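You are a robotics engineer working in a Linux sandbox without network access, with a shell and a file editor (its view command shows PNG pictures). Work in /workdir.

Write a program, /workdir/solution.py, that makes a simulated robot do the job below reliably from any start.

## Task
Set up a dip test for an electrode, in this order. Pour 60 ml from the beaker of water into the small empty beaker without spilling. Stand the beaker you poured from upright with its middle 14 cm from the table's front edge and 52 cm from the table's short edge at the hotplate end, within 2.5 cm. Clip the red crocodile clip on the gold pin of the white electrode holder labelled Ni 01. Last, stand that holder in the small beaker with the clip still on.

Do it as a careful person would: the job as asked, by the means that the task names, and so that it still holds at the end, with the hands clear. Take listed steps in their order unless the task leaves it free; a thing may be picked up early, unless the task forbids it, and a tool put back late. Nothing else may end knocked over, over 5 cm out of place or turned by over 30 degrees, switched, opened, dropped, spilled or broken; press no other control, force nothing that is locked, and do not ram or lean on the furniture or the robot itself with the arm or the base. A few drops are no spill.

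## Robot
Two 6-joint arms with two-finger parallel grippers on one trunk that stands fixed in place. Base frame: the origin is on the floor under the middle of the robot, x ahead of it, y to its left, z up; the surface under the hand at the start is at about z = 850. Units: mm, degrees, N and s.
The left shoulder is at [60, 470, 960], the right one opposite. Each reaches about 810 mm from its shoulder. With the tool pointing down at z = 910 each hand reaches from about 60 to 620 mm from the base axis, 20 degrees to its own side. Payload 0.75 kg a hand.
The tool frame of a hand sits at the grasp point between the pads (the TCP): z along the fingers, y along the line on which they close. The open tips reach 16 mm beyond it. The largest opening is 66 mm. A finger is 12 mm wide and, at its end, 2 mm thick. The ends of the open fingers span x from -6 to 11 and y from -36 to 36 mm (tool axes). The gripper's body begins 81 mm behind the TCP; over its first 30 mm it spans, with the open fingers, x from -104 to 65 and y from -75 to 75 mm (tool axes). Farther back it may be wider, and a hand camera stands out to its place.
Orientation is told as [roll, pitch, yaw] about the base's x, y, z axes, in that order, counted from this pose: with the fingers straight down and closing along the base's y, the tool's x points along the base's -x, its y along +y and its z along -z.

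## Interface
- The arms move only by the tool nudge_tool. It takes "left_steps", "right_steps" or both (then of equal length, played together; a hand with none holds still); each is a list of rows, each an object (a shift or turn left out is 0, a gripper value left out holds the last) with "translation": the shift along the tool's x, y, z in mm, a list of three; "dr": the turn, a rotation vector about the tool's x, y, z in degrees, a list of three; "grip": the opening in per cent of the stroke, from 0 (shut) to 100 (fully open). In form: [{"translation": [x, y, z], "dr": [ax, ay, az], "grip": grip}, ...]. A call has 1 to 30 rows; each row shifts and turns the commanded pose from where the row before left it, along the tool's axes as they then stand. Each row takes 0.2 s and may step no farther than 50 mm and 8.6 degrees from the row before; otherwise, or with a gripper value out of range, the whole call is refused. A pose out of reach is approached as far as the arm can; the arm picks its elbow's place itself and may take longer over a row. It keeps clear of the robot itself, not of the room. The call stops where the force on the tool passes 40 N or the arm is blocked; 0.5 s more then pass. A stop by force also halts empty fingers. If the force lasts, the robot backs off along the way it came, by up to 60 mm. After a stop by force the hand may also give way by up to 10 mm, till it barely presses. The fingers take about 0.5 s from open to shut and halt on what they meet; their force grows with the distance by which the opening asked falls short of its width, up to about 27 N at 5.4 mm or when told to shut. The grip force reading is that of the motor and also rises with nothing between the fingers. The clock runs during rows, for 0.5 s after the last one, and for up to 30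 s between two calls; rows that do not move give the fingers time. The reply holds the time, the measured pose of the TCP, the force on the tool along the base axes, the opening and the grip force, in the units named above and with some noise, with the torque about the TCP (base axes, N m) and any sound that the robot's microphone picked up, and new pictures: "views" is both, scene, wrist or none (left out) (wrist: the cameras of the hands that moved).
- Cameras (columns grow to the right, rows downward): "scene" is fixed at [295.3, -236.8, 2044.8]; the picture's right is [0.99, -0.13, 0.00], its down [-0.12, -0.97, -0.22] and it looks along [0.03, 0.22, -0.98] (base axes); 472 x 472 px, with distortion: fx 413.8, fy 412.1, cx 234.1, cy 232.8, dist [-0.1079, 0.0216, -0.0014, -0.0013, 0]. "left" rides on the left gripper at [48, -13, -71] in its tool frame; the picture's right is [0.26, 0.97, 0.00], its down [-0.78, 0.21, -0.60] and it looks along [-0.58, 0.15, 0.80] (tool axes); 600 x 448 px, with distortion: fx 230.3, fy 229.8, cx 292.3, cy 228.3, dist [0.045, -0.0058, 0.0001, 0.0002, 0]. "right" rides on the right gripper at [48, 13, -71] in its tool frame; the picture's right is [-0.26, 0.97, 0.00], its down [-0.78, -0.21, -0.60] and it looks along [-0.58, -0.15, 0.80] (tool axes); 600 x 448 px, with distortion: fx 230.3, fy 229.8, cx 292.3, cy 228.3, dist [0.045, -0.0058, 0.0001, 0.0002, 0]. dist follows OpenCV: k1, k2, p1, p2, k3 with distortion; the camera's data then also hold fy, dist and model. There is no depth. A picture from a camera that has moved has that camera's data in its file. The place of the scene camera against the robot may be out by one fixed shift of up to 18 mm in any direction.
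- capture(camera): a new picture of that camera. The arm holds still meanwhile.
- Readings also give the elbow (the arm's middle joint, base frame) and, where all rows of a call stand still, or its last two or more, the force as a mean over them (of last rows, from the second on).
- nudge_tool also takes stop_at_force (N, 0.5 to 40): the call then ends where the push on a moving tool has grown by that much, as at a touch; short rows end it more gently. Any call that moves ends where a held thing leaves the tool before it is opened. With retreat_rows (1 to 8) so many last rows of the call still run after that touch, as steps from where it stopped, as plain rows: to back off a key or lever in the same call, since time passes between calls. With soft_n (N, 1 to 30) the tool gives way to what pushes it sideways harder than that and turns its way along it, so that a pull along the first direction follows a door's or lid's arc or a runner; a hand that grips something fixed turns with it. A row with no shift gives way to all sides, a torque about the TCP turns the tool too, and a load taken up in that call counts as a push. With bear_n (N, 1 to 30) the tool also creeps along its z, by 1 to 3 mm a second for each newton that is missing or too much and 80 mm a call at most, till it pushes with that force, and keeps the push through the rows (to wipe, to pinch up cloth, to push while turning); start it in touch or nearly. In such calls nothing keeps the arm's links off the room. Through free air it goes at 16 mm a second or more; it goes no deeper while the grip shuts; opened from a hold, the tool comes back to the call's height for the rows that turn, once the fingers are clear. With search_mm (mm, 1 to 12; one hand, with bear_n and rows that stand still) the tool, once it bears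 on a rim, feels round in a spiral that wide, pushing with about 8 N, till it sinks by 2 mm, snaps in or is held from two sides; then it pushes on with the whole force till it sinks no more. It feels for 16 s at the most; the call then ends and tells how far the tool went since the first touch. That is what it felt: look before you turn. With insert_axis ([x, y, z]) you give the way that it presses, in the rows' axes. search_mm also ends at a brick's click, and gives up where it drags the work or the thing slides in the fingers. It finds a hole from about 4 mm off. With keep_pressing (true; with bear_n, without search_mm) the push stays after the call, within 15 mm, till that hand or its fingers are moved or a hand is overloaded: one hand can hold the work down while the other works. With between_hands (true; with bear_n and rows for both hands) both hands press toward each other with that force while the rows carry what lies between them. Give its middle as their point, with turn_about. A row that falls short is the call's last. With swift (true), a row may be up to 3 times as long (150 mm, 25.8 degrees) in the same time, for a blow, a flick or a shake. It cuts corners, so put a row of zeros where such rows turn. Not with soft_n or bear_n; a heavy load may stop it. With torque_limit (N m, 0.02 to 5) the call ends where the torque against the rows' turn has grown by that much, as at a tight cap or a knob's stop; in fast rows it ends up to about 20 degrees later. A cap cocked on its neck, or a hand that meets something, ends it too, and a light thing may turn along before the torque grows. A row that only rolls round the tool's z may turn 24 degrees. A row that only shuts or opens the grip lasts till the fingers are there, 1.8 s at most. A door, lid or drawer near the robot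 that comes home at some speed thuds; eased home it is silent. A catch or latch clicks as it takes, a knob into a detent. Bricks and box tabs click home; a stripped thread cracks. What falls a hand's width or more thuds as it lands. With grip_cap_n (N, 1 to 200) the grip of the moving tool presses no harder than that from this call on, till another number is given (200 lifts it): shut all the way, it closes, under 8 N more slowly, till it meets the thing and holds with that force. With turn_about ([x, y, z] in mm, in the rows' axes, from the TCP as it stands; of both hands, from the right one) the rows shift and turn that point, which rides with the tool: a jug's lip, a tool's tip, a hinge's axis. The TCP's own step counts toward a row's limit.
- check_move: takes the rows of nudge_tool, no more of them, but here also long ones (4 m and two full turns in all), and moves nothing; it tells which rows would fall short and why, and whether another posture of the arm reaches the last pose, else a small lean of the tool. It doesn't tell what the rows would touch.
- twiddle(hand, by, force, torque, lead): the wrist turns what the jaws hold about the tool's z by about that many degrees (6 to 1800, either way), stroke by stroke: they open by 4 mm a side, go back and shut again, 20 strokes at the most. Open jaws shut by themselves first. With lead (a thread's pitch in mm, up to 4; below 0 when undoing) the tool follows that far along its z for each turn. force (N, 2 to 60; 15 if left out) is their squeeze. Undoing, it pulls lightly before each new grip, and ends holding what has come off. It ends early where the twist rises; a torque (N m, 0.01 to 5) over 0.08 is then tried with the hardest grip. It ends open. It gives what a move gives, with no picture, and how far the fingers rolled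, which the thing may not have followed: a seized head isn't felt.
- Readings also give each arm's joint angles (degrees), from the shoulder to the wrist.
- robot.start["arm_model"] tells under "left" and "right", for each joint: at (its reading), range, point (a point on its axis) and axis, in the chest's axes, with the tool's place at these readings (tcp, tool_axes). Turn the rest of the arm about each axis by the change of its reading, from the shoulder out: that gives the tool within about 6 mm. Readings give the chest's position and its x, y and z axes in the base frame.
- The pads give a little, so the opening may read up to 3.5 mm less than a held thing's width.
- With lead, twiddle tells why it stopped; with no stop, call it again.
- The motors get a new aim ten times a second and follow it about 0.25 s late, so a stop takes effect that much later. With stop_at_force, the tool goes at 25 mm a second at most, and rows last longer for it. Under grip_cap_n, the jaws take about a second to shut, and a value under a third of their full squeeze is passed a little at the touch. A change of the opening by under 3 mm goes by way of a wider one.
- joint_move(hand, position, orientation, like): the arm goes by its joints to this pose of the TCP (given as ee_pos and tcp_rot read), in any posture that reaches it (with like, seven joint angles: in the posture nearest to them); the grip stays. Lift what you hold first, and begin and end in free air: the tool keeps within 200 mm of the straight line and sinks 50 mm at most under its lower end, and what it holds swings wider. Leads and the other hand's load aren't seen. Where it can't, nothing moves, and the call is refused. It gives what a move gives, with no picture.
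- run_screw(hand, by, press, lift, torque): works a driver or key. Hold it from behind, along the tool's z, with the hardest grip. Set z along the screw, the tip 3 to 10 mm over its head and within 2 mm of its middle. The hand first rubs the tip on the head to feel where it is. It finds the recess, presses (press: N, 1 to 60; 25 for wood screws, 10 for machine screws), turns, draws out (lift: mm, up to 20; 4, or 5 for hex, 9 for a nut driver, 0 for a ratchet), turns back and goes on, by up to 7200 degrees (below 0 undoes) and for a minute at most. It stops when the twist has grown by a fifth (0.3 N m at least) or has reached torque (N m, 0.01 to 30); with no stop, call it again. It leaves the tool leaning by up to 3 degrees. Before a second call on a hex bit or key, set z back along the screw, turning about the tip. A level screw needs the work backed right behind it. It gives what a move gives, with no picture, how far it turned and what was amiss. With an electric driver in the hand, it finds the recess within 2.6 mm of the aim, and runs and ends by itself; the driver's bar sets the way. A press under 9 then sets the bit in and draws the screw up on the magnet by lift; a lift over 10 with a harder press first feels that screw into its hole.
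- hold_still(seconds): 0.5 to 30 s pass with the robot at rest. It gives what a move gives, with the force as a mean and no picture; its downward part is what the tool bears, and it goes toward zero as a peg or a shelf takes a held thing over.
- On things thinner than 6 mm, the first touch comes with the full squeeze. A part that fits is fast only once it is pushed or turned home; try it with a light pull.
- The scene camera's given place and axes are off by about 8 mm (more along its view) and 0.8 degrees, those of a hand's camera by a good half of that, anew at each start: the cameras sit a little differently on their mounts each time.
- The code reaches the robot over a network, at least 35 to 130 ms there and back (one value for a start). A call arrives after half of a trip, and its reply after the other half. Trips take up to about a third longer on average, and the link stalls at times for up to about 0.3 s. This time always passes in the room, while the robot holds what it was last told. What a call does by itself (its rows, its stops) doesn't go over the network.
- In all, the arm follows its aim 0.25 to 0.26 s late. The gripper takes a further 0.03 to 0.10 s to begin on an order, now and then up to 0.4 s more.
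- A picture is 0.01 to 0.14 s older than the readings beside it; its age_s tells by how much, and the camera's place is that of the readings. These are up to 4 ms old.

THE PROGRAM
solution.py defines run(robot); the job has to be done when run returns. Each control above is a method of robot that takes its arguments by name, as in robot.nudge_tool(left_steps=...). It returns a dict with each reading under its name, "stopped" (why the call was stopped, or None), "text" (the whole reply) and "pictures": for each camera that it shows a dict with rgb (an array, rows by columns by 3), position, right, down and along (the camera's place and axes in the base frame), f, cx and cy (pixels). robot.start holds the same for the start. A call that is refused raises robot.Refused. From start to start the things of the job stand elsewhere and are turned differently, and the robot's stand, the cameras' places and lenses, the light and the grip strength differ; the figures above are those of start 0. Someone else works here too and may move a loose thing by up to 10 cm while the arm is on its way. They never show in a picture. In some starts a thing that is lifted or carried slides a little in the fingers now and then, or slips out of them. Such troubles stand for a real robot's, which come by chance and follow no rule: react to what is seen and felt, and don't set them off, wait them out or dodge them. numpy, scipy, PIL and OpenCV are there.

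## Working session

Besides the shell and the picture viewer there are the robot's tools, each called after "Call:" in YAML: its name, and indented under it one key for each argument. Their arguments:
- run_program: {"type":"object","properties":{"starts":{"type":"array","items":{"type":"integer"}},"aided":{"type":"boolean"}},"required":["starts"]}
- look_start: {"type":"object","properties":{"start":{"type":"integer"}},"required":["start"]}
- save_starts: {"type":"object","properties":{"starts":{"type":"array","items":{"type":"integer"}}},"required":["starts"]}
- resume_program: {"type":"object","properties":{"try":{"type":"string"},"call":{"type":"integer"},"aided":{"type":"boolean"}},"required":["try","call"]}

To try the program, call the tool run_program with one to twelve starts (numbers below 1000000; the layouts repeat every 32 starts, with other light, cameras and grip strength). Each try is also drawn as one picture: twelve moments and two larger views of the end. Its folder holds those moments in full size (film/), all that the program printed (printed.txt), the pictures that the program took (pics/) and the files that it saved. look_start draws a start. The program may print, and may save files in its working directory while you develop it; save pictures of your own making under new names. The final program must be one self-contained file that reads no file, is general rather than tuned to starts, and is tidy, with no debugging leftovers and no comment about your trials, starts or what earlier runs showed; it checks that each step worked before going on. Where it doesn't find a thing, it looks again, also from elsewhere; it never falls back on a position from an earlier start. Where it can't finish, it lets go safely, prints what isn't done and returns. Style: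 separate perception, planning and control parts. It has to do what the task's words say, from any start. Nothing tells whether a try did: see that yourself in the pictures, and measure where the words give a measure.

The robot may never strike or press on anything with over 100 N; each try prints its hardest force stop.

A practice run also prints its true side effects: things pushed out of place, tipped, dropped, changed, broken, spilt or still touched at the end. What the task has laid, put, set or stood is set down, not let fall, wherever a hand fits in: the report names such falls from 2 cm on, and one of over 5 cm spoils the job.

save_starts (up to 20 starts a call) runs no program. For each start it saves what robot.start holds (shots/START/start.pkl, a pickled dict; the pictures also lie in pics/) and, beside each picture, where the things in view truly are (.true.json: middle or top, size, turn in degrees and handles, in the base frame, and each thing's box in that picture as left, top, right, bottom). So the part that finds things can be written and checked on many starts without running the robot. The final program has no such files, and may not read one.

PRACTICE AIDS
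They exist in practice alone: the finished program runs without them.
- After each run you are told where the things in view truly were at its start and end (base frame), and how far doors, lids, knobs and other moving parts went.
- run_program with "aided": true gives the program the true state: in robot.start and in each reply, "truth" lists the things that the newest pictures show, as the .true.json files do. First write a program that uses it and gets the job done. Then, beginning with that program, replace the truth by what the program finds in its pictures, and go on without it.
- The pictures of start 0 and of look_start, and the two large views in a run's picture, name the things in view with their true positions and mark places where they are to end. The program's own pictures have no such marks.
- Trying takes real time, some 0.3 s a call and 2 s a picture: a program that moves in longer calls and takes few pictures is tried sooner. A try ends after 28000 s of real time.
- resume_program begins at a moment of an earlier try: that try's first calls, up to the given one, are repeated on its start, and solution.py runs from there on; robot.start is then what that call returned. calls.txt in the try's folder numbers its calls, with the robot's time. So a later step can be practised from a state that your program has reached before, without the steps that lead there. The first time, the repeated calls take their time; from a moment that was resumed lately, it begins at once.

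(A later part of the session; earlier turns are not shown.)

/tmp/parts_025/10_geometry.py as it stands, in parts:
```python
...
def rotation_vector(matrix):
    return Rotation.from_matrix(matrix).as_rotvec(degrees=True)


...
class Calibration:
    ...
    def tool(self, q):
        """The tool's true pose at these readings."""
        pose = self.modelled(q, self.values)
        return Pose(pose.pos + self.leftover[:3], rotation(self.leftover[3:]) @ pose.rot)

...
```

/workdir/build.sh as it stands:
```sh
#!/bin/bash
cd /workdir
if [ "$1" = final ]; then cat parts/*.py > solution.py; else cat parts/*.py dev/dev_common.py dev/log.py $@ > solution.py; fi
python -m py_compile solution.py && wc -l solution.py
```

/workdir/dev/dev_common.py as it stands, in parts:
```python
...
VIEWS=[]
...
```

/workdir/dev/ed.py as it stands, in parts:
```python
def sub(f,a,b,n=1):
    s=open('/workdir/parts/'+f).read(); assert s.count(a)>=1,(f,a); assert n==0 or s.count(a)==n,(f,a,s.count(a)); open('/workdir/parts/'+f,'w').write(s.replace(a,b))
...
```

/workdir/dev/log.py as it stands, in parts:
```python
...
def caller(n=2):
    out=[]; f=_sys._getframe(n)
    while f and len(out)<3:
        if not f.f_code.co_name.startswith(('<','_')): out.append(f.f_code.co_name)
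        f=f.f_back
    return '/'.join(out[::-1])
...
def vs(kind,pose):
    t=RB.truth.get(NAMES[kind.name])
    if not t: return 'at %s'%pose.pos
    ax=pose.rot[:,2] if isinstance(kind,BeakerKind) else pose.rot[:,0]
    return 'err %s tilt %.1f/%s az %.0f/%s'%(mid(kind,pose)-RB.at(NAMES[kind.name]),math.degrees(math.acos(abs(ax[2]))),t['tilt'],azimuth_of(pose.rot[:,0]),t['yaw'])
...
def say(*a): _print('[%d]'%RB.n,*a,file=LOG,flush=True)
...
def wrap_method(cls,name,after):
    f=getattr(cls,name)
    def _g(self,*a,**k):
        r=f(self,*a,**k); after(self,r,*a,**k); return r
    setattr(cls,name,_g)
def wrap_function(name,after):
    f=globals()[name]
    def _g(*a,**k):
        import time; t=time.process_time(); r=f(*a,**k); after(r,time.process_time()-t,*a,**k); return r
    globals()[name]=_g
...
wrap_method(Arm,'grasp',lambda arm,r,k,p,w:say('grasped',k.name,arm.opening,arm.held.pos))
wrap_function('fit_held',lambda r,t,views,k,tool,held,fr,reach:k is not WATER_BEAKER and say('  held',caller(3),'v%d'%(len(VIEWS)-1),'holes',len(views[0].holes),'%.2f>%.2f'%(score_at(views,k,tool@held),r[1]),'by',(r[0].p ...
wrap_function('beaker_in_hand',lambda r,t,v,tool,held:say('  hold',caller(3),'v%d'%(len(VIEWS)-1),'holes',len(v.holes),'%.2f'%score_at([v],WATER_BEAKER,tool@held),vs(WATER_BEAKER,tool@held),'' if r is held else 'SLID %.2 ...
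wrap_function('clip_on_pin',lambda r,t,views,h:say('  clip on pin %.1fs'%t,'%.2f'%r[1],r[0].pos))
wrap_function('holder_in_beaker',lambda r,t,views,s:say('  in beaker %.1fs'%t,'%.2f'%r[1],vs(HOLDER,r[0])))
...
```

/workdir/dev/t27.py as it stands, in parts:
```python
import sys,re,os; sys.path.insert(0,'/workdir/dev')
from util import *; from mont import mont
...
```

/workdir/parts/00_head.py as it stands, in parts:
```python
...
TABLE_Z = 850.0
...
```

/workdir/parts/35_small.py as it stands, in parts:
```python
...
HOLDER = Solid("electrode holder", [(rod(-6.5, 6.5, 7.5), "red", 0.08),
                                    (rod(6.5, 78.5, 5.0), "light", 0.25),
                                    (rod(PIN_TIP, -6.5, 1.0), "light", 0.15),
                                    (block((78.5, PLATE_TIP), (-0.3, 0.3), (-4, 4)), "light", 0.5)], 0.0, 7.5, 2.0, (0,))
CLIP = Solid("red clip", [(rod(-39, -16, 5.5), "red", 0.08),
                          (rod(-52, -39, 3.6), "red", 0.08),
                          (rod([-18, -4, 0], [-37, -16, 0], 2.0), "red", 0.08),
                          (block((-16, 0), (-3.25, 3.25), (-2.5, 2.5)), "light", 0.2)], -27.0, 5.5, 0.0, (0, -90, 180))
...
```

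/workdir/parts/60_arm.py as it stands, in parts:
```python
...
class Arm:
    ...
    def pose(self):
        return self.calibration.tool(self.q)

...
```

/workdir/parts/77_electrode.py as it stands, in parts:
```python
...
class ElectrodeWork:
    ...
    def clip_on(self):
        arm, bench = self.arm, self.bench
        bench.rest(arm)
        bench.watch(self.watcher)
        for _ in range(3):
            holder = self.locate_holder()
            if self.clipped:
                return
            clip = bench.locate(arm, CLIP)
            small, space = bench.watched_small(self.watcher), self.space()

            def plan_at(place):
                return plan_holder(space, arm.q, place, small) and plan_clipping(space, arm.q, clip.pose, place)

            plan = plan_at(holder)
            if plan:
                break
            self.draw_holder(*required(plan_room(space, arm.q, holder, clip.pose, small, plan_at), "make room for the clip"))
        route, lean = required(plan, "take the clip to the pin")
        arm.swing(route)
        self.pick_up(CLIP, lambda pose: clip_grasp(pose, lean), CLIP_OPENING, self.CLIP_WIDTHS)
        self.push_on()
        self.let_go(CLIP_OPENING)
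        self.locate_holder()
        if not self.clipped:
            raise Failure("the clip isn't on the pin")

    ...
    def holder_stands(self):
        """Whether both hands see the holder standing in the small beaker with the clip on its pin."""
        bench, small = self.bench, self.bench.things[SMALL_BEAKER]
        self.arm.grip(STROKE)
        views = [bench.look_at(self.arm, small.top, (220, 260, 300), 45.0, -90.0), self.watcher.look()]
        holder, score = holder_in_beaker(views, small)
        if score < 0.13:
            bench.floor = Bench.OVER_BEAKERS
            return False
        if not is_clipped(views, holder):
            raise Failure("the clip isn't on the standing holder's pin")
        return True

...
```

```bash
cd /workdir && cat dev/ed.py && cat > /tmp/edit2.py <<'EOF'
import sys; sys.path.insert(0,'/workdir/dev')
from ed import sub, between
sub('parts/77_electrode.py','''        for _ in range(3):
            for reaches in ((12.0, 6.0), (2.5, 2.5), (2.0, 2.0)):''','''        for holder_reach in (6.0, 15.0, 15.0):
            for reaches in ((12.0, holder_reach), (2.5, 2.5), (2.0, 2.0)):''')
sub('parts/77_electrode.py','if score < 0.13:','if score < 0.1:')
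s=open('dev/log.py').read()
a=s.index("wrap_function('fit_held'"); b=s.index("wrap_function('clip_on_pin'")
s=s[:a]+'''wrap_function('hold_seen',lambda r,t,views,k,tool,held,turn,reach:say('  hold',caller(3),'v%d'%(len(VIEWS)-1),'holes',[len(v.holes) for v in views],'%.2f'%r[1],vs(k,tool@held),'' if r[0] is held else 'SLID by %s %s: %s'%(r[0].pos-held.pos,rotation_vector(r[0].rot@held.rot.T),vs(k,tool@r[0]))))
wrap_method(ElectrodeWork,'aim_clip',lambda w,r,*a:say('  aim clip',a,'v%d'%(len(VIEWS)-1),vs(CLIP,w.arm.pose@w.arm.held),'holder',vs(HOLDER,r)))
wrap_method(Arm,'touch_down',lambda arm,r,d:say('  touched down: asked %.1f, foot at %.1f'%(d,(arm.pose@arm.held).pos[2]-TABLE_Z),arm.force))
'''+s[b:]
open('dev/log.py','w').write(s)
EOF
python /tmp/edit2.py && ./build.sh && cat dev/t13.py | head -60
```

```text
def sub(f,a,b,n=1):
    s=open('/workdir/parts/'+f).read(); assert s.count(a)>=1,(f,a); assert n==0 or s.count(a)==n,(f,a,s.count(a)); open('/workdir/parts/'+f,'w').write(s.replace(a,b))
def between(f,a,b,new):
    s=open('/workdir/parts/'+f).read(); i=s.index(a); j=len(s) if b is None else s.index(b,i+1); open('/workdir/parts/'+f,'w').write(s[:i]+new+s[j:])Traceback (most recent call last):
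  File "/tmp/edit2.py", line 3, in <module>
    sub('parts/77_electrode.py','''        for _ in range(3):
    ~~~^^^^^^^^^^^^^^^^^^^^^^^^^^^^^^^^^^^^^^^^^^^^^^^^^^^^^^
                for reaches in ((12.0, 6.0), (2.5, 2.5), (2.0, 2.0)):''','''        for holder_reach in (6.0, 15.0, 15.0):
                ^^^^^^^^^^^^^^^^^^^^^^^^^^^^^^^^^^^^^^^^^^^^^^^^^^^^^^^^^^^^^^^^^^^^^^^^^^^^^^^^^^^^^^^^^^^^^^^^^^^^^^^^^^
                for reaches in ((12.0, holder_reach), (2.5, 2.5), (2.0, 2.0)):''')
                ^^^^^^^^^^^^^^^^^^^^^^^^^^^^^^^^^^^^^^^^^^^^^^^^^^^^^^^^^^^^^^^^^^
  File "/workdir/dev/ed.py", line 2, in sub
    s=open('/workdir/parts/'+f).read(); assert s.count(a)>=1,(f,a); assert n==0 or s.count(a)==n,(f,a,s.count(a)); open('/workdir/parts/'+f,'w').write(s.replace(a,b))
      ~~~~^^^^^^^^^^^^^^^^^^^^^
FileNotFoundError: [Errno 2] No such file or directory: '/workdir/parts/parts/77_electrode.py'
```

```bash
cd /workdir && sed -i "s#sub('parts/#sub('#" /tmp/edit2.py && python /tmp/edit2.py && ./build.sh && cat dev/t13.py | head -70; python -m pyflakes --version 2>/dev/null
```

```text
2329 solution.py
exec(open('dev/t12.py').read().split("if __name__")[0])
tilts=(tilt_leaving(150),tilt_leaving(90)); rng=np.random.default_rng(int(sys.argv[1])); MOVE=len(sys.argv)==3
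for s in list(range(int(sys.argv[1])%2,32,2))*(3 if MOVE else 1) if len(sys.argv)<4 else [4,13]:
    water,small,goal,e=scene(s); t0=time.time(); txt=''
    holder=HOLDER.lying(e+[66-32.5,-170,0],0); clip=CLIP.lying(e+[146-5.5,-251-1,0],90)
    while MOVE:
        s2=replace(small,foot=small.foot+rng.uniform(50,100)*heading(rng.uniform(0,360))); w2=water
        if rng.random()<.3: s2,w2=small,replace(water,foot=water.foot+rng.uniform(50,100)*heading(rng.uniform(0,360)))
        if norm(s2.foot-w2.foot)>85 and s2.distance(holder.apply(HOLDER.surface()))>15 and s2.distance(clip.apply(CLIP.surface()))>15 and min(s2.foot[0],w2.foot[0])>e[0]-134+50 and norm(s2.foot-goal)>70: small,water=s2,w2; break
    for k in range(3):
        sp=space(L,[water,small],e,floor=95)
        P=plan_pour(sp,L.q,water,small,tilts)
        if P: break
        T=plan_turn(sp,L.q,water,small,goal,tilts)
        if T is None: txt+=' NOTURN'; break
        txt+=' turn %d->%d moved %d'%(water.spout,T[3],norm(T[2]-water.foot)); water=replace(water,spout=T[3],foot=T[2])
    if P is None: txt+=' NO POUR %s %s'%(water.foot,small.foot)
    else:
        route,pour,way=P; hi=pour.held.inverse(); way=np.array(way)
        q0=nearest(L.calibration.postures(pour.pose(0)),way[-20])
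        S=plan_standing(sp,q0,pour.held,places_around(goal,small),range(-180,180,15))
        txt+=' aside %d dir %d stand %s'%(-azimuth_of(hi.rot[:,2]),pour.direction,S and len(S[0]))
    t1=time.time()
    sp=space(R,[replace(water,foot=goal),small],e,floor=85)
    C=plan_clipping(sp,R.q,clip,holder); H=plan_holder(sp,R.q,holder,small); M=''
    if not(C and H):
        M=plan_room(sp,R.q,holder,clip,small,lambda h:plan_clipping(sp,R.q,clip,h) and plan_holder(sp,R.q,h,small)); M='NO ROOM %s'%small.foot if M is None else ('room',(M[2].pos-M[1].pos)[:2],holder.local(M[1].pos))
    if not MOVE or 'NO' in txt+str(M) or 'None' in txt: print(s,'%.1fs'%(t1-t0),txt,'| %.1fs'%(time.time()-t1),(small.foot-holder.pos)[:2],'clip',C and C[1],'holder',H and H[1:3],M)
```

```bash
cd /workdir && (timeout 500 python dev/t13.py 0 > /tmp/a0.txt 2>&1 &  timeout 500 python dev/t13.py 1 > /tmp/a1.txt 2>&1; wait); cat /tmp/a0.txt /tmp/a1.txt
```

```text
0 0.7s  aside -44 dir -120 stand 15 | 0.1s [ 63.5 132. ] clip 10 holder (33, 85) 
2 1.5s  aside -44 dir -45 stand 9 | 0.1s [-17.5 154. ] clip 10 holder (33, 85) 
4 0.8s  aside -14 dir -135 stand 15 | 2.1s [-35.5  71. ] clip None holder None ('room', array([ 20.34, -22.05]), array([60.53,  0.  , 13.83]))
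6 0.5s  aside -59 dir -135 stand 19 | 0.1s [62.5 57. ] clip 20 holder (33, 85) 
8 0.3s  aside -44 dir -150 stand 21 | 0.1s [62.5 69. ] clip 10 holder (33, 85) 
10 13.0s  turn 96->-143 moved 122 aside -44 dir -150 stand 7 | 0.1s [-91.5 156. ] clip 30 holder (33, 85) 
12 0.3s  aside 59 dir 45 stand 19 | 0.1s [ 43.5 134. ] clip 10 holder (33, 85) 
14 0.7s  aside 59 dir -45 stand 5 | 0.1s [ 23.5 162. ] clip 10 holder (33, 85) 
16 0.6s  aside 29 dir 0 stand 17 | 0.1s [ 18.5 100. ] clip 30 holder (33, 85) 
18 1.0s  aside 29 dir 0 stand 13 | 0.1s [-18.5 164. ] clip 10 holder (33, 85) 
20 0.5s  aside -44 dir -120 stand 17 | 0.1s [57.5 64. ] clip 30 holder (33, 85) 
22 0.8s  aside -44 dir -135 stand 15 | 0.1s [ 16.5 110. ] clip 30 holder (33, 85) 
24 3.8s  turn 154->-117 moved 0 aside -29 dir -120 stand 7 | 0.1s [-26.5 171. ] clip 10 holder (33, 85) 
26 0.7s  aside -29 dir -150 stand 7 | 0.1s [-86.5 171. ] clip 20 holder (33, 85) 
28 0.7s  aside -44 dir -135 stand 17 | 0.1s [ 54.5 122. ] clip 20 holder (33, 85) 
30 1.2s  aside -29 dir -105 stand 7 | 0.1s [-50.5 115. ] clip 10 holder (33, 85) 
1 0.9s  aside -29 dir -90 stand 5 | 0.1s [  2.5 186. ] clip 30 holder (33, 85) 
3 1.4s  aside 15 dir 30 stand 21 | 0.1s [-15.5 116. ] clip 10 holder (33, 85) 
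5 1.1s  aside 29 dir 15 stand 19 | 0.1s [24.5 99. ] clip 10 holder (33, 85) 
7 1.1s  aside -14 dir -90 stand 9 | 0.1s [ 16.5 111. ] clip 10 holder (33, 85) 
9 1.0s  aside 14 dir 30 stand 15 | 0.1s [ 28.5 174. ] clip 10 holder (33, 85) 
11 9.8s  turn 115->-121 moved 156 aside -44 dir -120 stand 9 | 0.1s [  4.5 154. ] clip 10 holder (33, 85) 
13 0.5s  aside 44 dir 45 stand 25 | 2.3s [ 1.5 70. ] clip 10 holder None ('room', array([ 11.31, -27.79]), array([63.58,  0.  , 12.03]))
15 4.0s  turn 118->-121 moved 0 aside -29 dir -120 stand 5 | 0.1s [-48.5 170. ] clip 10 holder (33, 85) 
17 3.2s  turn 95->-121 moved 0 aside -44 dir -120 stand 13 | 0.1s [ 34.5 106. ] clip 10 holder (33, 85) 
19 1.2s  aside 45 dir -45 stand 13 | 0.1s [-37.5 108. ] clip 30 holder (33, 85) 
21 1.0s  aside -44 dir -135 stand 11 | 0.1s [-15.5 126. ] clip 10 holder (33, 85) 
23 0.2s  aside -59 dir -180 stand 15 | 0.1s [-84.5 115. ] clip 10 holder (33, 85) 
25 0.3s  aside -44 dir -135 stand 17 | 0.1s [ 64.5 113. ] clip 10 holder (33, 85) 
27 0.7s  aside 29 dir 45 stand 17 | 0.1s [  0.5 175. ] clip 10 holder (33, 85) 
29 1.3s  aside -29 dir -60 stand 5 | 0.1s [ 40.5 158. ] clip 10 holder (33, 85) 
31 1.1s  aside 15 dir 30 stand 23 | 0.1s [27.5 64. ] clip 10 holder (33, 85) 
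```

Call:
run_program:
  starts: [97,100,109,116,127,102,96,112,138,143,151,152]
  aided: true

```text
start 97: the program ran to its end; ended at 432 s after 258 calls; force stops 0; side effects: none; picture: runs/027_start97/film.png
truly, at the start (base frame, mm): rinse beaker middle [550.0, 130.0, 892.0], turned -90.0 degrees; small beaker middle [461.0, 96.0, 886.0], turned 125.0 degrees; optical table front edge top [425.0, 80.0, 850.0], turned -90.0 degrees; red crocodile clip middle [571.0, -171.0, 855.0], turned 0.0 degrees; electrode holder middle [491.0, -90.0, 856.0], turned -90.0 degrees
truly, at the end (base frame, mm): rinse beaker middle [434.0, 181.0, 892.0], turned -86.0 degrees; small beaker middle [461.0, 96.0, 886.0], turned 125.0 degrees; optical table front edge top [425.0, 80.0, 850.0], turned -90.0 degrees; red crocodile clip middle [460.0, 48.0, 971.0], turned -175.0 degrees; electrode holder middle [464.0, 85.0, 907.0], turned -177.0 degrees; notebook middle [430.0, -645.0, 856.0], turned -94.0 degrees; red lead middle [614.0, -241.0, 866.0]; long stir bar middle [650.0, -585.0, 858.0], turned -88.0 degrees; glass dish middle [650.0, -585.0, 856.0], turned -90.0 degrees
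truly, parts that move: stirring speed knob turns from 0 (shut) to 280 (open) degrees: 0 at the start, 0 to 0 on the way, 0 at the end; heat knob turns from 0 (shut) to 280 (open) degrees: 0 at the start, 0 to 0 on the way, 0 at the end
Could not pour 60 ml into the small beaker: the beaker has slipped in the fingers.
  !! 196 None snap ['heard: snap']
The dip test is set up.
calls 258 views 86

start 100: the program ran to its end; ended at 407 s after 249 calls; force stops 0; side effects: none; picture: runs/027_start100/film.png
truly, at the start (base frame, mm): rinse beaker middle [481.0, 176.0, 892.0], turned -124.0 degrees; small beaker middle [373.0, 31.0, 886.0], turned 78.0 degrees; optical table front edge top [375.0, 130.0, 850.0], turned -90.0 degrees; red crocodile clip middle [521.0, -121.0, 855.0], turned 0.0 degrees; electrode holder middle [441.0, -40.0, 856.0], turned -90.0 degrees
truly, at the end (base frame, mm): rinse beaker middle [384.0, 226.0, 892.0], turned -132.0 degrees; small beaker middle [373.0, 31.0, 886.0], turned 78.0 degrees; optical table front edge top [375.0, 130.0, 850.0], turned -90.0 degrees; red crocodile clip middle [369.0, -17.0, 969.0], turned -174.0 degrees; electrode holder middle [374.0, 21.0, 906.0], turned 73.0 degrees; notebook middle [380.0, -595.0, 856.0], turned -94.0 degrees; red lead middle [553.0, -235.0, 866.0]; medium stir bar middle [584.0, -535.0, 858.0], turned -96.0 degrees; long stir bar middle [600.0, -535.0, 858.0], turned -88.0 degrees; glass dish middle [600.0, -535.0, 856.0], turned -90.0 degrees; short stir bar middle [616.0, -535.0, 858.0], turned -80.0 degrees; marker pen middle [545.0, -650.0, 859.0], turned -84.0 degrees
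truly, parts that move: heat knob turns from 0 (shut) to 280 (open) degrees: 0 at the start, 0 to 0 on the way, 0 at the end; stirring speed knob turns from 0 (shut) to 280 (open) degrees: 0 at the start, 0 to 0 on the way, 0 at the end
  !! 189 None snap ['heard: snap']
The dip test is set up.
calls 249 views 78

start 109: the program ran to its end; ended at 510 s after 323 calls; force stops 0; side effects: spilled 5 ml or g; something was spilt; picture: runs/027_start109/film.png
truly, at the start (base frame, mm): rinse beaker middle [464.0, 191.0, 892.0], turned 83.0 degrees; small beaker middle [410.0, -20.0, 886.0], turned -15.0 degrees; optical table front edge top [375.0, 80.0, 850.0], turned -90.0 degrees; red crocodile clip middle [521.0, -171.0, 855.0], turned 0.0 degrees; electrode holder middle [441.0, -90.0, 856.0], turned -90.0 degrees
truly, at the end (base frame, mm): rinse beaker middle [380.0, 169.0, 892.0], turned 45.0 degrees; small beaker middle [410.0, -21.0, 886.0], turned -15.0 degrees; optical table front edge top [375.0, 80.0, 850.0], turned -90.0 degrees; red crocodile clip middle [411.0, -69.0, 971.0], turned -175.0 degrees; electrode holder middle [413.0, -31.0, 907.0], turned 165.0 degrees; red lead middle [562.0, -287.0, 866.0]; notebook middle [380.0, -645.0, 856.0], turned -94.0 degrees; medium stir bar middle [584.0, -585.0, 858.0], turned -96.0 degrees; long stir bar middle [600.0, -585.0, 858.0], turned -88.0 degrees; glass dish middle [600.0, -585.0, 856.0], turned -90.0 degrees; short stir bar middle [616.0, -585.0, 858.0], turned -80.0 degrees; marker pen middle [545.0, -700.0, 859.0], turned -84.0 degrees
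truly, parts that move: heat knob turns from 0 (shut) to 280 (open) degrees: 0 at the start, 0 to 0 on the way, 0 at the end; stirring speed knob turns from 0 (shut) to 280 (open) degrees: 0 at the start, 0 to 0 on the way, 0 at the end
Could not pour 60 ml into the small beaker: the beaker has slipped in the fingers.
  !! 264 None snap ['heard: snap']
The dip test is set up.
calls 323 views 91

start 116: the program ran to its end; ended at 365 s after 223 calls; force stops 0; side effects: none; picture: runs/027_start116/film.png
truly, at the start (base frame, mm): rinse beaker middle [539.0, 224.0, 892.0], turned -148.0 degrees; small beaker middle [516.0, -26.0, 886.0], turned 172.0 degrees; optical table front edge top [425.0, 80.0, 850.0], turned -90.0 degrees; red crocodile clip middle [571.0, -171.0, 855.0], turned 0.0 degrees; electrode holder middle [491.0, -90.0, 856.0], turned -90.0 degrees
truly, at the end (base frame, mm): rinse beaker middle [437.0, 177.0, 892.0], turned -134.0 degrees; small beaker middle [516.0, -26.0, 886.0], turned 172.0 degrees; optical table front edge top [425.0, 80.0, 850.0], turned -90.0 degrees; red crocodile clip middle [516.0, -76.0, 970.0], turned -159.0 degrees; electrode holder middle [519.0, -37.0, 907.0], turned -162.0 degrees; notebook middle [430.0, -645.0, 856.0], turned -94.0 degrees; red lead middle [624.0, -282.0, 866.0]; medium stir bar middle [634.0, -585.0, 858.0], turned -96.0 degrees; long stir bar middle [650.0, -585.0, 858.0], turned -88.0 degrees; glass dish middle [650.0, -585.0, 856.0], turned -90.0 degrees
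truly, parts that move: stirring speed knob turns from 0 (shut) to 280 (open) degrees: 0 at the start, 0 to 0 on the way, 0 at the end; heat knob turns from 0 (shut) to 280 (open) degrees: 0 at the start, 0 to 0 on the way, 0 at the end; potentiostat power button slides from 0 (shut) to 2 (open) mm: -0 at the start, -0 to -0 on the way, -0 at the end
  !! 166 None snap ['heard: snap']
The dip test is set up.
calls 223 views 67

start 127: the program ran to its end; ended at 353 s after 206 calls; force stops 0; side effects: spilled 5 ml or g; something was spilt; picture: runs/027_start127/film.png
truly, at the start (base frame, mm): rinse beaker middle [402.0, 236.0, 892.0], turned 33.0 degrees; small beaker middle [386.0, 24.0, 886.0], turned -68.0 degrees; optical table front edge top [325.0, 130.0, 850.0], turned -90.0 degrees; red crocodile clip middle [471.0, -121.0, 855.0], turned 0.0 degrees; electrode holder middle [391.0, -40.0, 856.0], turned -90.0 degrees
truly, at the end (base frame, mm): rinse beaker middle [327.0, 222.0, 892.0], turned 27.0 degrees; small beaker middle [386.0, 23.0, 886.0], turned -67.0 degrees; optical table front edge top [325.0, 130.0, 850.0], turned -90.0 degrees; red crocodile clip middle [389.0, -24.0, 972.0], turned 179.0 degrees; electrode holder middle [387.0, 12.0, 907.0], turned -179.0 degrees; notebook middle [330.0, -595.0, 856.0], turned -94.0 degrees; glass dish middle [550.0, -535.0, 856.0], turned -90.0 degrees; red lead middle [512.0, -201.0, 865.0]; marker pen middle [495.0, -650.0, 859.0], turned -84.0 degrees
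truly, parts that move: heat knob turns from 0 (shut) to 280 (open) degrees: 0 at the start, 0 to 0 on the way, 0 at the end; stirring speed knob turns from 0 (shut) to 280 (open) degrees: 0 at the start, 0 to 0 on the way, 0 at the end
  !! 148 None snap ['heard: snap']
The dip test is set up.
calls 206 views 67

start 102: the program ran to its end; ended at 361 s after 222 calls; force stops 0; side effects: none; picture: runs/027_start102/film.png
truly, at the start (base frame, mm): rinse beaker middle [548.0, 121.0, 892.0], turned -134.0 degrees; small beaker middle [521.0, -83.0, 886.0], turned -154.0 degrees; optical table front edge top [425.0, 30.0, 850.0], turned -90.0 degrees; red crocodile clip middle [571.0, -221.0, 855.0], turned 0.0 degrees; electrode holder middle [491.0, -140.0, 856.0], turned -90.0 degrees
truly, at the end (base frame, mm): rinse beaker middle [433.0, 126.0, 892.0], turned -120.0 degrees; small beaker middle [521.0, -83.0, 886.0], turned -154.0 degrees; optical table front edge top [425.0, 30.0, 850.0], turned -90.0 degrees; red crocodile clip middle [524.0, -131.0, 971.0], turned -168.0 degrees; electrode holder middle [523.0, -94.0, 907.0], turned -159.0 degrees; notebook middle [430.0, -695.0, 856.0], turned -94.0 degrees; red lead middle [625.0, -335.0, 865.0]; medium stir bar middle [634.0, -635.0, 858.0], turned -96.0 degrees
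truly, parts that move: stirring speed knob turns from 0 (shut) to 280 (open) degrees: 0 at the start, 0 to 0 on the way, 0 at the end; heat knob turns from 0 (shut) to 280 (open) degrees: 0 at the start, 0 to 0 on the way, 0 at the end
  !! 159 None snap ['heard: snap']
The dip test is set up.
calls 222 views 67

start 96: the program ran to its end; ended at 411 s after 240 calls; force stops 0; side effects: none; picture: runs/027_start96/film.png
truly, at the start (base frame, mm): rinse beaker middle [454.0, 157.0, 892.0], turned -161.0 degrees; small beaker middle [422.0, 42.0, 886.0], turned 31.0 degrees; optical table front edge top [325.0, 80.0, 850.0], turned -90.0 degrees; red crocodile clip middle [471.0, -171.0, 855.0], turned 0.0 degrees; electrode holder middle [391.0, -90.0, 856.0], turned -90.0 degrees
truly, at the end (base frame, mm): rinse beaker middle [331.0, 173.0, 892.0], turned -122.0 degrees; small beaker middle [422.0, 42.0, 886.0], turned 31.0 degrees; optical table front edge top [325.0, 80.0, 850.0], turned -90.0 degrees; red crocodile clip middle [420.0, -6.0, 971.0], turned -177.0 degrees; electrode holder middle [423.0, 31.0, 907.0], turned -175.0 degrees; red lead middle [525.0, -262.0, 866.0]; notebook middle [330.0, -645.0, 856.0], turned -94.0 degrees; medium stir bar middle [534.0, -585.0, 858.0], turned -96.0 degrees; long stir bar middle [550.0, -585.0, 858.0], turned -88.0 degrees; glass dish middle [550.0, -585.0, 856.0], turned -90.0 degrees; webcam middle [689.0, -348.0, 909.0], turned -90.0 degrees; marker pen middle [495.0, -700.0, 859.0], turned -84.0 degrees; stirring speed knob middle [711.0, 407.0, 922.0], turned to 0.0 degrees (shut 0.0, open 280.0); heat knob middle [711.0, 453.0, 922.0], turned to 0.0 degrees (shut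 0.0, open 280.0)
truly, parts that move: heat knob turns from 0 (shut) to 280 (open) degrees: 0 at the start, 0 to 0 on the way, 0 at the end; stirring speed knob turns from 0 (shut) to 280 (open) degrees: 0 at the start, 0 to 0 on the way, 0 at the end; potentiostat power button slides from 0 (shut) to 2 (open) mm: -0 at the start, -0 to -0 on the way, -0 at the end; potentiostat run button slides from 0 (shut) to 2 (open) mm: -0 at the start, -0 to -0 on the way, -0 at the end
Could not pour 60 ml into the small beaker: the beaker has slipped in the fingers.
  !! 182 None snap ['heard: snap']
The dip test is set up.
calls 240 views 81

start 112: the program ran to its end; ended at 357 s after 229 calls; force stops 0; side effects: none; picture: runs/027_start112/film.png
truly, at the start (base frame, mm): rinse beaker middle [496.0, 213.0, 892.0], turned 70.0 degrees; small beaker middle [477.0, 10.0, 886.0], turned -148.0 degrees; optical table front edge top [425.0, 80.0, 850.0], turned -90.0 degrees; red crocodile clip middle [571.0, -171.0, 855.0], turned 0.0 degrees; electrode holder middle [491.0, -90.0, 856.0], turned -90.0 degrees
truly, at the end (base frame, mm): rinse beaker middle [432.0, 178.0, 892.0], turned 15.0 degrees; small beaker middle [477.0, 10.0, 886.0], turned -148.0 degrees; optical table front edge top [425.0, 80.0, 850.0], turned -90.0 degrees; red crocodile clip middle [480.0, -37.0, 972.0], turned 177.0 degrees; electrode holder middle [479.0, -1.0, 907.0], turned 177.0 degrees; notebook middle [430.0, -645.0, 856.0], turned -94.0 degrees; red lead middle [615.0, -274.0, 865.0]; medium stir bar middle [634.0, -585.0, 858.0], turned -96.0 degrees; long stir bar middle [650.0, -585.0, 858.0], turned -88.0 degrees; glass dish middle [650.0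, -585.0, 856.0], turned -90.0 degrees
truly, parts that move: stirring speed knob turns from 0 (shut) to 280 (open) degrees: 0 at the start, 0 to 0 on the way, 0 at the end; heat knob turns from 0 (shut) to 280 (open) degrees: 0 at the start, 0 to 0 on the way, 0 at the end
  !! 166 None snap ['heard: snap']
The dip test is set up.
calls 229 views 67

start 138: the program ran to its end; ended at 377 s after 205 calls; force stops 4, the hardest at 40 N; side effects: rinse beaker tipped; beaker tipped; spilled 149 ml or g; beaker was pushed out of place; beaker was dropped, not set down; something was spilt; picture: runs/027_start138/film.png
truly, at the start (base frame, mm): rinse beaker middle [481.0, 123.0, 892.0], turned 96.0 degrees; small beaker middle [367.0, 66.0, 886.0], turned -100.0 degrees; optical table front edge top [425.0, 80.0, 850.0], turned -90.0 degrees; red crocodile clip middle [571.0, -171.0, 855.0], turned 0.0 degrees; electrode holder middle [491.0, -90.0, 856.0], turned -90.0 degrees
truly, at the end (base frame, mm): rinse beaker middle [520.0, 39.0, 881.0], turned 92.0 degrees; optical table front edge top [425.0, 80.0, 850.0], turned -90.0 degrees; red crocodile clip middle [571.0, -171.0, 855.0], turned 0.0 degrees; electrode holder middle [491.0, -90.0, 856.0], turned -90.0 degrees; paper strip middle [748.0, -18.0, 850.0], its own corners [[718.0, 254.0, 850.0], [719.0, -290.0, 850.0], [777.0, -290.0, 850.0], [776.0, 254.0, 850.0]], 100% lying open; paper strip middle [871.0, -30.0, 850.0], its own corners [[845.0, 242.0, 850.0], [844.0, -302.0, 850.0], [898.0, -302.0, 850.0], [899.0, 242.0, 850.0]], 100% lying open; red lead middle [645.0, -362.0, 852.0]; webcam middle [789.0, -348.0, 909.0], turned -90.0 degrees; notebook middle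 [430.0, -645.0, 856.0], turned -94.0 degrees; electrode holder middle [939.0, -36.0, 870.0], turned 90.0 degrees; electrode holder middle [939.0, -18.0, 870.0], turned 90.0 degrees; electrode holder middle [939.0, 0.0, 870.0], turned 90.0 degrees; electrode holder middle [939.0, 17.0, 870.0], turned -90.0 degrees; electrode holder middle [939.0, 34.0, 870.0], turned -90.0 degrees; electrode holder middle [939.0, 53.0, 870.0], turned 90.0 degrees; electrode holder middle [939.0, 70.0, 870.0], turned -90.0 degrees
truly, parts that move: stirring speed knob turns from 0 (shut) to 280 (open) degrees: 0 at the start, 0 to 0 on the way, 0 at the end; heat knob turns from 0 (shut) to 280 (open) degrees: 0 at the start, 0 to 0 on the way, 0 at the end; air valve lever turns from 0 (shut) to 90 (open) degrees: 0 at the start, 0 to 0 on the way, 0 at the end; clamp thumb screw turns from 0 (shut) to 180 (open) degrees: 0 at the start, 0 to 0 on the way, 0 at the end
Could not pour 60 ml into the small beaker: the left hand missed the beaker of water.
  !! 89 stopped in row 13 (left hand): the force on the tool passed its limit at 40 N (the readings are from after the stop); the commanded pose is now the measured one None []
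Could not pour 60 ml into the small beaker: the left arm was stopped in row 13 (left hand): the force on the tool passed its limit at 40 N (the readings are from after the stop); the commanded pose is now the measured one.
Could not pour 60 ml into the small beaker: the beaker of water is nowhere to be seen.
  !! 135 None thud ['heard: thud']
  !! 137 None thud, thud ['heard: thud, thud']
  !! 152 stopped in row 4 (left hand): the force on the tool passed its limit at 40 N (the readings are from after the stop); the commanded pose is now the measured one None []
Could not pour 60 ml into the small beaker: the left arm was stopped in row 4 (left hand): the force on the tool passed its limit at 40 N (the readings are from after the stop); the commanded pose is now the measured one.
While letting go: the left arm can't reach [285. 118. 890.].
While letting go: the left arm can't reach [285. 118. 890.].
While letting go: the left arm can't reach [285. 118. 890.].
  !! 180 stopped in row 8 (left hand): the force on the tool passed its limit at 40 N (the readings are from after the stop); the commanded pose is now the measured one None []
Could not pour 60 ml into the small beaker: the left arm was stopped in row 8 (left hand): the force on the tool passed its limit at 40 N (the readings are from after the stop); the commanded pose is now the measured one.
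  !! 205 stopped in row 5 (left hand): the force on the tool passed its limit at 40 N (the readings are from after the stop); the commanded pose is now the measured one None []
Could not pour 60 ml into the small beaker: the left arm was stopped in row 5 (left hand): the force on the tool passed its limit at 40 N (the readings are from after the stop); the commanded pose is now the measured one.
Not done: pour 60 ml into the small beaker; stand the beaker at its place; clip the red clip on the holder's pin; stand the holder in the small beaker; see that the beaker is still at its place; take the hands back.
calls 205 views 81

start 143: the program ran to its end; ended at 415 s after 255 calls; force stops 0; side effects: none; picture: runs/027_start143/film.png
truly, at the start (base frame, mm): rinse beaker middle [454.0, 220.0, 892.0], turned 118.0 degrees; small beaker middle [360.0, 30.0, 886.0], turned 173.0 degrees; optical table front edge top [375.0, 30.0, 850.0], turned -90.0 degrees; red crocodile clip middle [521.0, -221.0, 855.0], turned 0.0 degrees; electrode holder middle [441.0, -140.0, 856.0], turned -90.0 degrees
truly, at the end (base frame, mm): rinse beaker middle [381.0, 125.0, 892.0], turned -150.0 degrees; small beaker middle [360.0, 30.0, 886.0], turned 174.0 degrees; optical table front edge top [375.0, 30.0, 850.0], turned -90.0 degrees; red crocodile clip middle [366.0, -16.0, 972.0], turned -177.0 degrees; electrode holder middle [363.0, 20.0, 907.0], turned -155.0 degrees; red lead middle [551.0, -295.0, 865.0]; notebook middle [380.0, -695.0, 856.0], turned -94.0 degrees
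truly, parts that move: heat knob turns from 0 (shut) to 280 (open) degrees: 0 at the start, 0 to 0 on the way, 0 at the end; stirring speed knob turns from 0 (shut) to 280 (open) degrees: 0 at the start, 0 to 0 on the way, 0 at the end
  !! 196 None snap ['heard: snap']
The dip test is set up.
calls 255 views 77

start 151: the program ran to its end; ended at 355 s after 220 calls; force stops 0; side effects: none; picture: runs/027_start151/film.png
truly, at the start (base frame, mm): rinse beaker middle [428.0, 68.0, 892.0], turned 173.0 degrees; small beaker middle [324.0, -25.0, 886.0], turned 141.0 degrees; optical table front edge top [375.0, 30.0, 850.0], turned -90.0 degrees; red crocodile clip middle [521.0, -221.0, 855.0], turned 0.0 degrees; electrode holder middle [441.0, -140.0, 856.0], turned -90.0 degrees
truly, at the end (base frame, mm): rinse beaker middle [379.0, 123.0, 892.0], turned -180.0 degrees; small beaker middle [324.0, -25.0, 886.0], turned 141.0 degrees; optical table front edge top [375.0, 30.0, 850.0], turned -90.0 degrees; red crocodile clip middle [316.0, -54.0, 983.0], turned -180.0 degrees; electrode holder middle [324.0, -35.0, 912.0], turned -162.0 degrees; red lead middle [539.0, -290.0, 868.0]; notebook middle [380.0, -695.0, 856.0], turned -94.0 degrees
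truly, parts that move: heat knob turns from 0 (shut) to 280 (open) degrees: 0 at the start, 0 to 0 on the way, 0 at the end; stirring speed knob turns from 0 (shut) to 280 (open) degrees: 0 at the start, 0 to 0 on the way, 0 at the end; potentiostat power button slides from 0 (shut) to 2 (open) mm: -0 at the start, -0 to -0 on the way, -0 at the end; potentiostat run button slides from 0 (shut) to 2 (open) mm: -0 at the start, -0 to -0 on the way, -0 at the end
  !! 167 None snap ['heard: snap']
The dip test is set up.
calls 220 views 68

start 152: the program ran to its end; ended at 708 s after 475 calls; force stops 0; side effects: none; picture: runs/027_start152/film.png
truly, at the start (base frame, mm): rinse beaker middle [490.0, 202.0, 892.0], turned 154.0 degrees; small beaker middle [382.0, 81.0, 886.0], turned -167.0 degrees; optical table front edge top [375.0, 80.0, 850.0], turned -90.0 degrees; red crocodile clip middle [521.0, -171.0, 855.0], turned 0.0 degrees; electrode holder middle [441.0, -90.0, 856.0], turned -90.0 degrees
truly, at the end (base frame, mm): rinse beaker middle [386.0, 174.0, 892.0], turned -151.0 degrees; small beaker middle [382.0, 81.0, 886.0], turned -167.0 degrees; optical table front edge top [375.0, 80.0, 850.0], turned -90.0 degrees; red crocodile clip middle [382.0, 32.0, 971.0], turned -173.0 degrees; electrode holder middle [383.0, 70.0, 907.0], turned -158.0 degrees; notebook middle [380.0, -645.0, 856.0], turned -94.0 degrees; red lead middle [556.0, -247.0, 866.0]; glass dish middle [600.0, -585.0, 856.0], turned -90.0 degrees; marker pen middle [545.0, -700.0, 859.0], turned -84.0 degrees
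truly, parts that move: heat knob turns from 0 (shut) to 280 (open) degrees: 0 at the start, 0 to 0 on the way, 0 at the end; stirring speed knob turns from 0 (shut) to 280 (open) degrees: 0 at the start, 0 to 0 on the way, 0 at the end
Could not pour 60 ml into the small beaker: there is no free way to pour.
Could not clip the red clip on the holder's pin: the clip has slipped in the fingers.
Could not clip the red clip on the holder's pin: the clip doesn't take on the pin.
  !! 414 None snap ['heard: snap']
The dip test is set up.
calls 475 views 120
```

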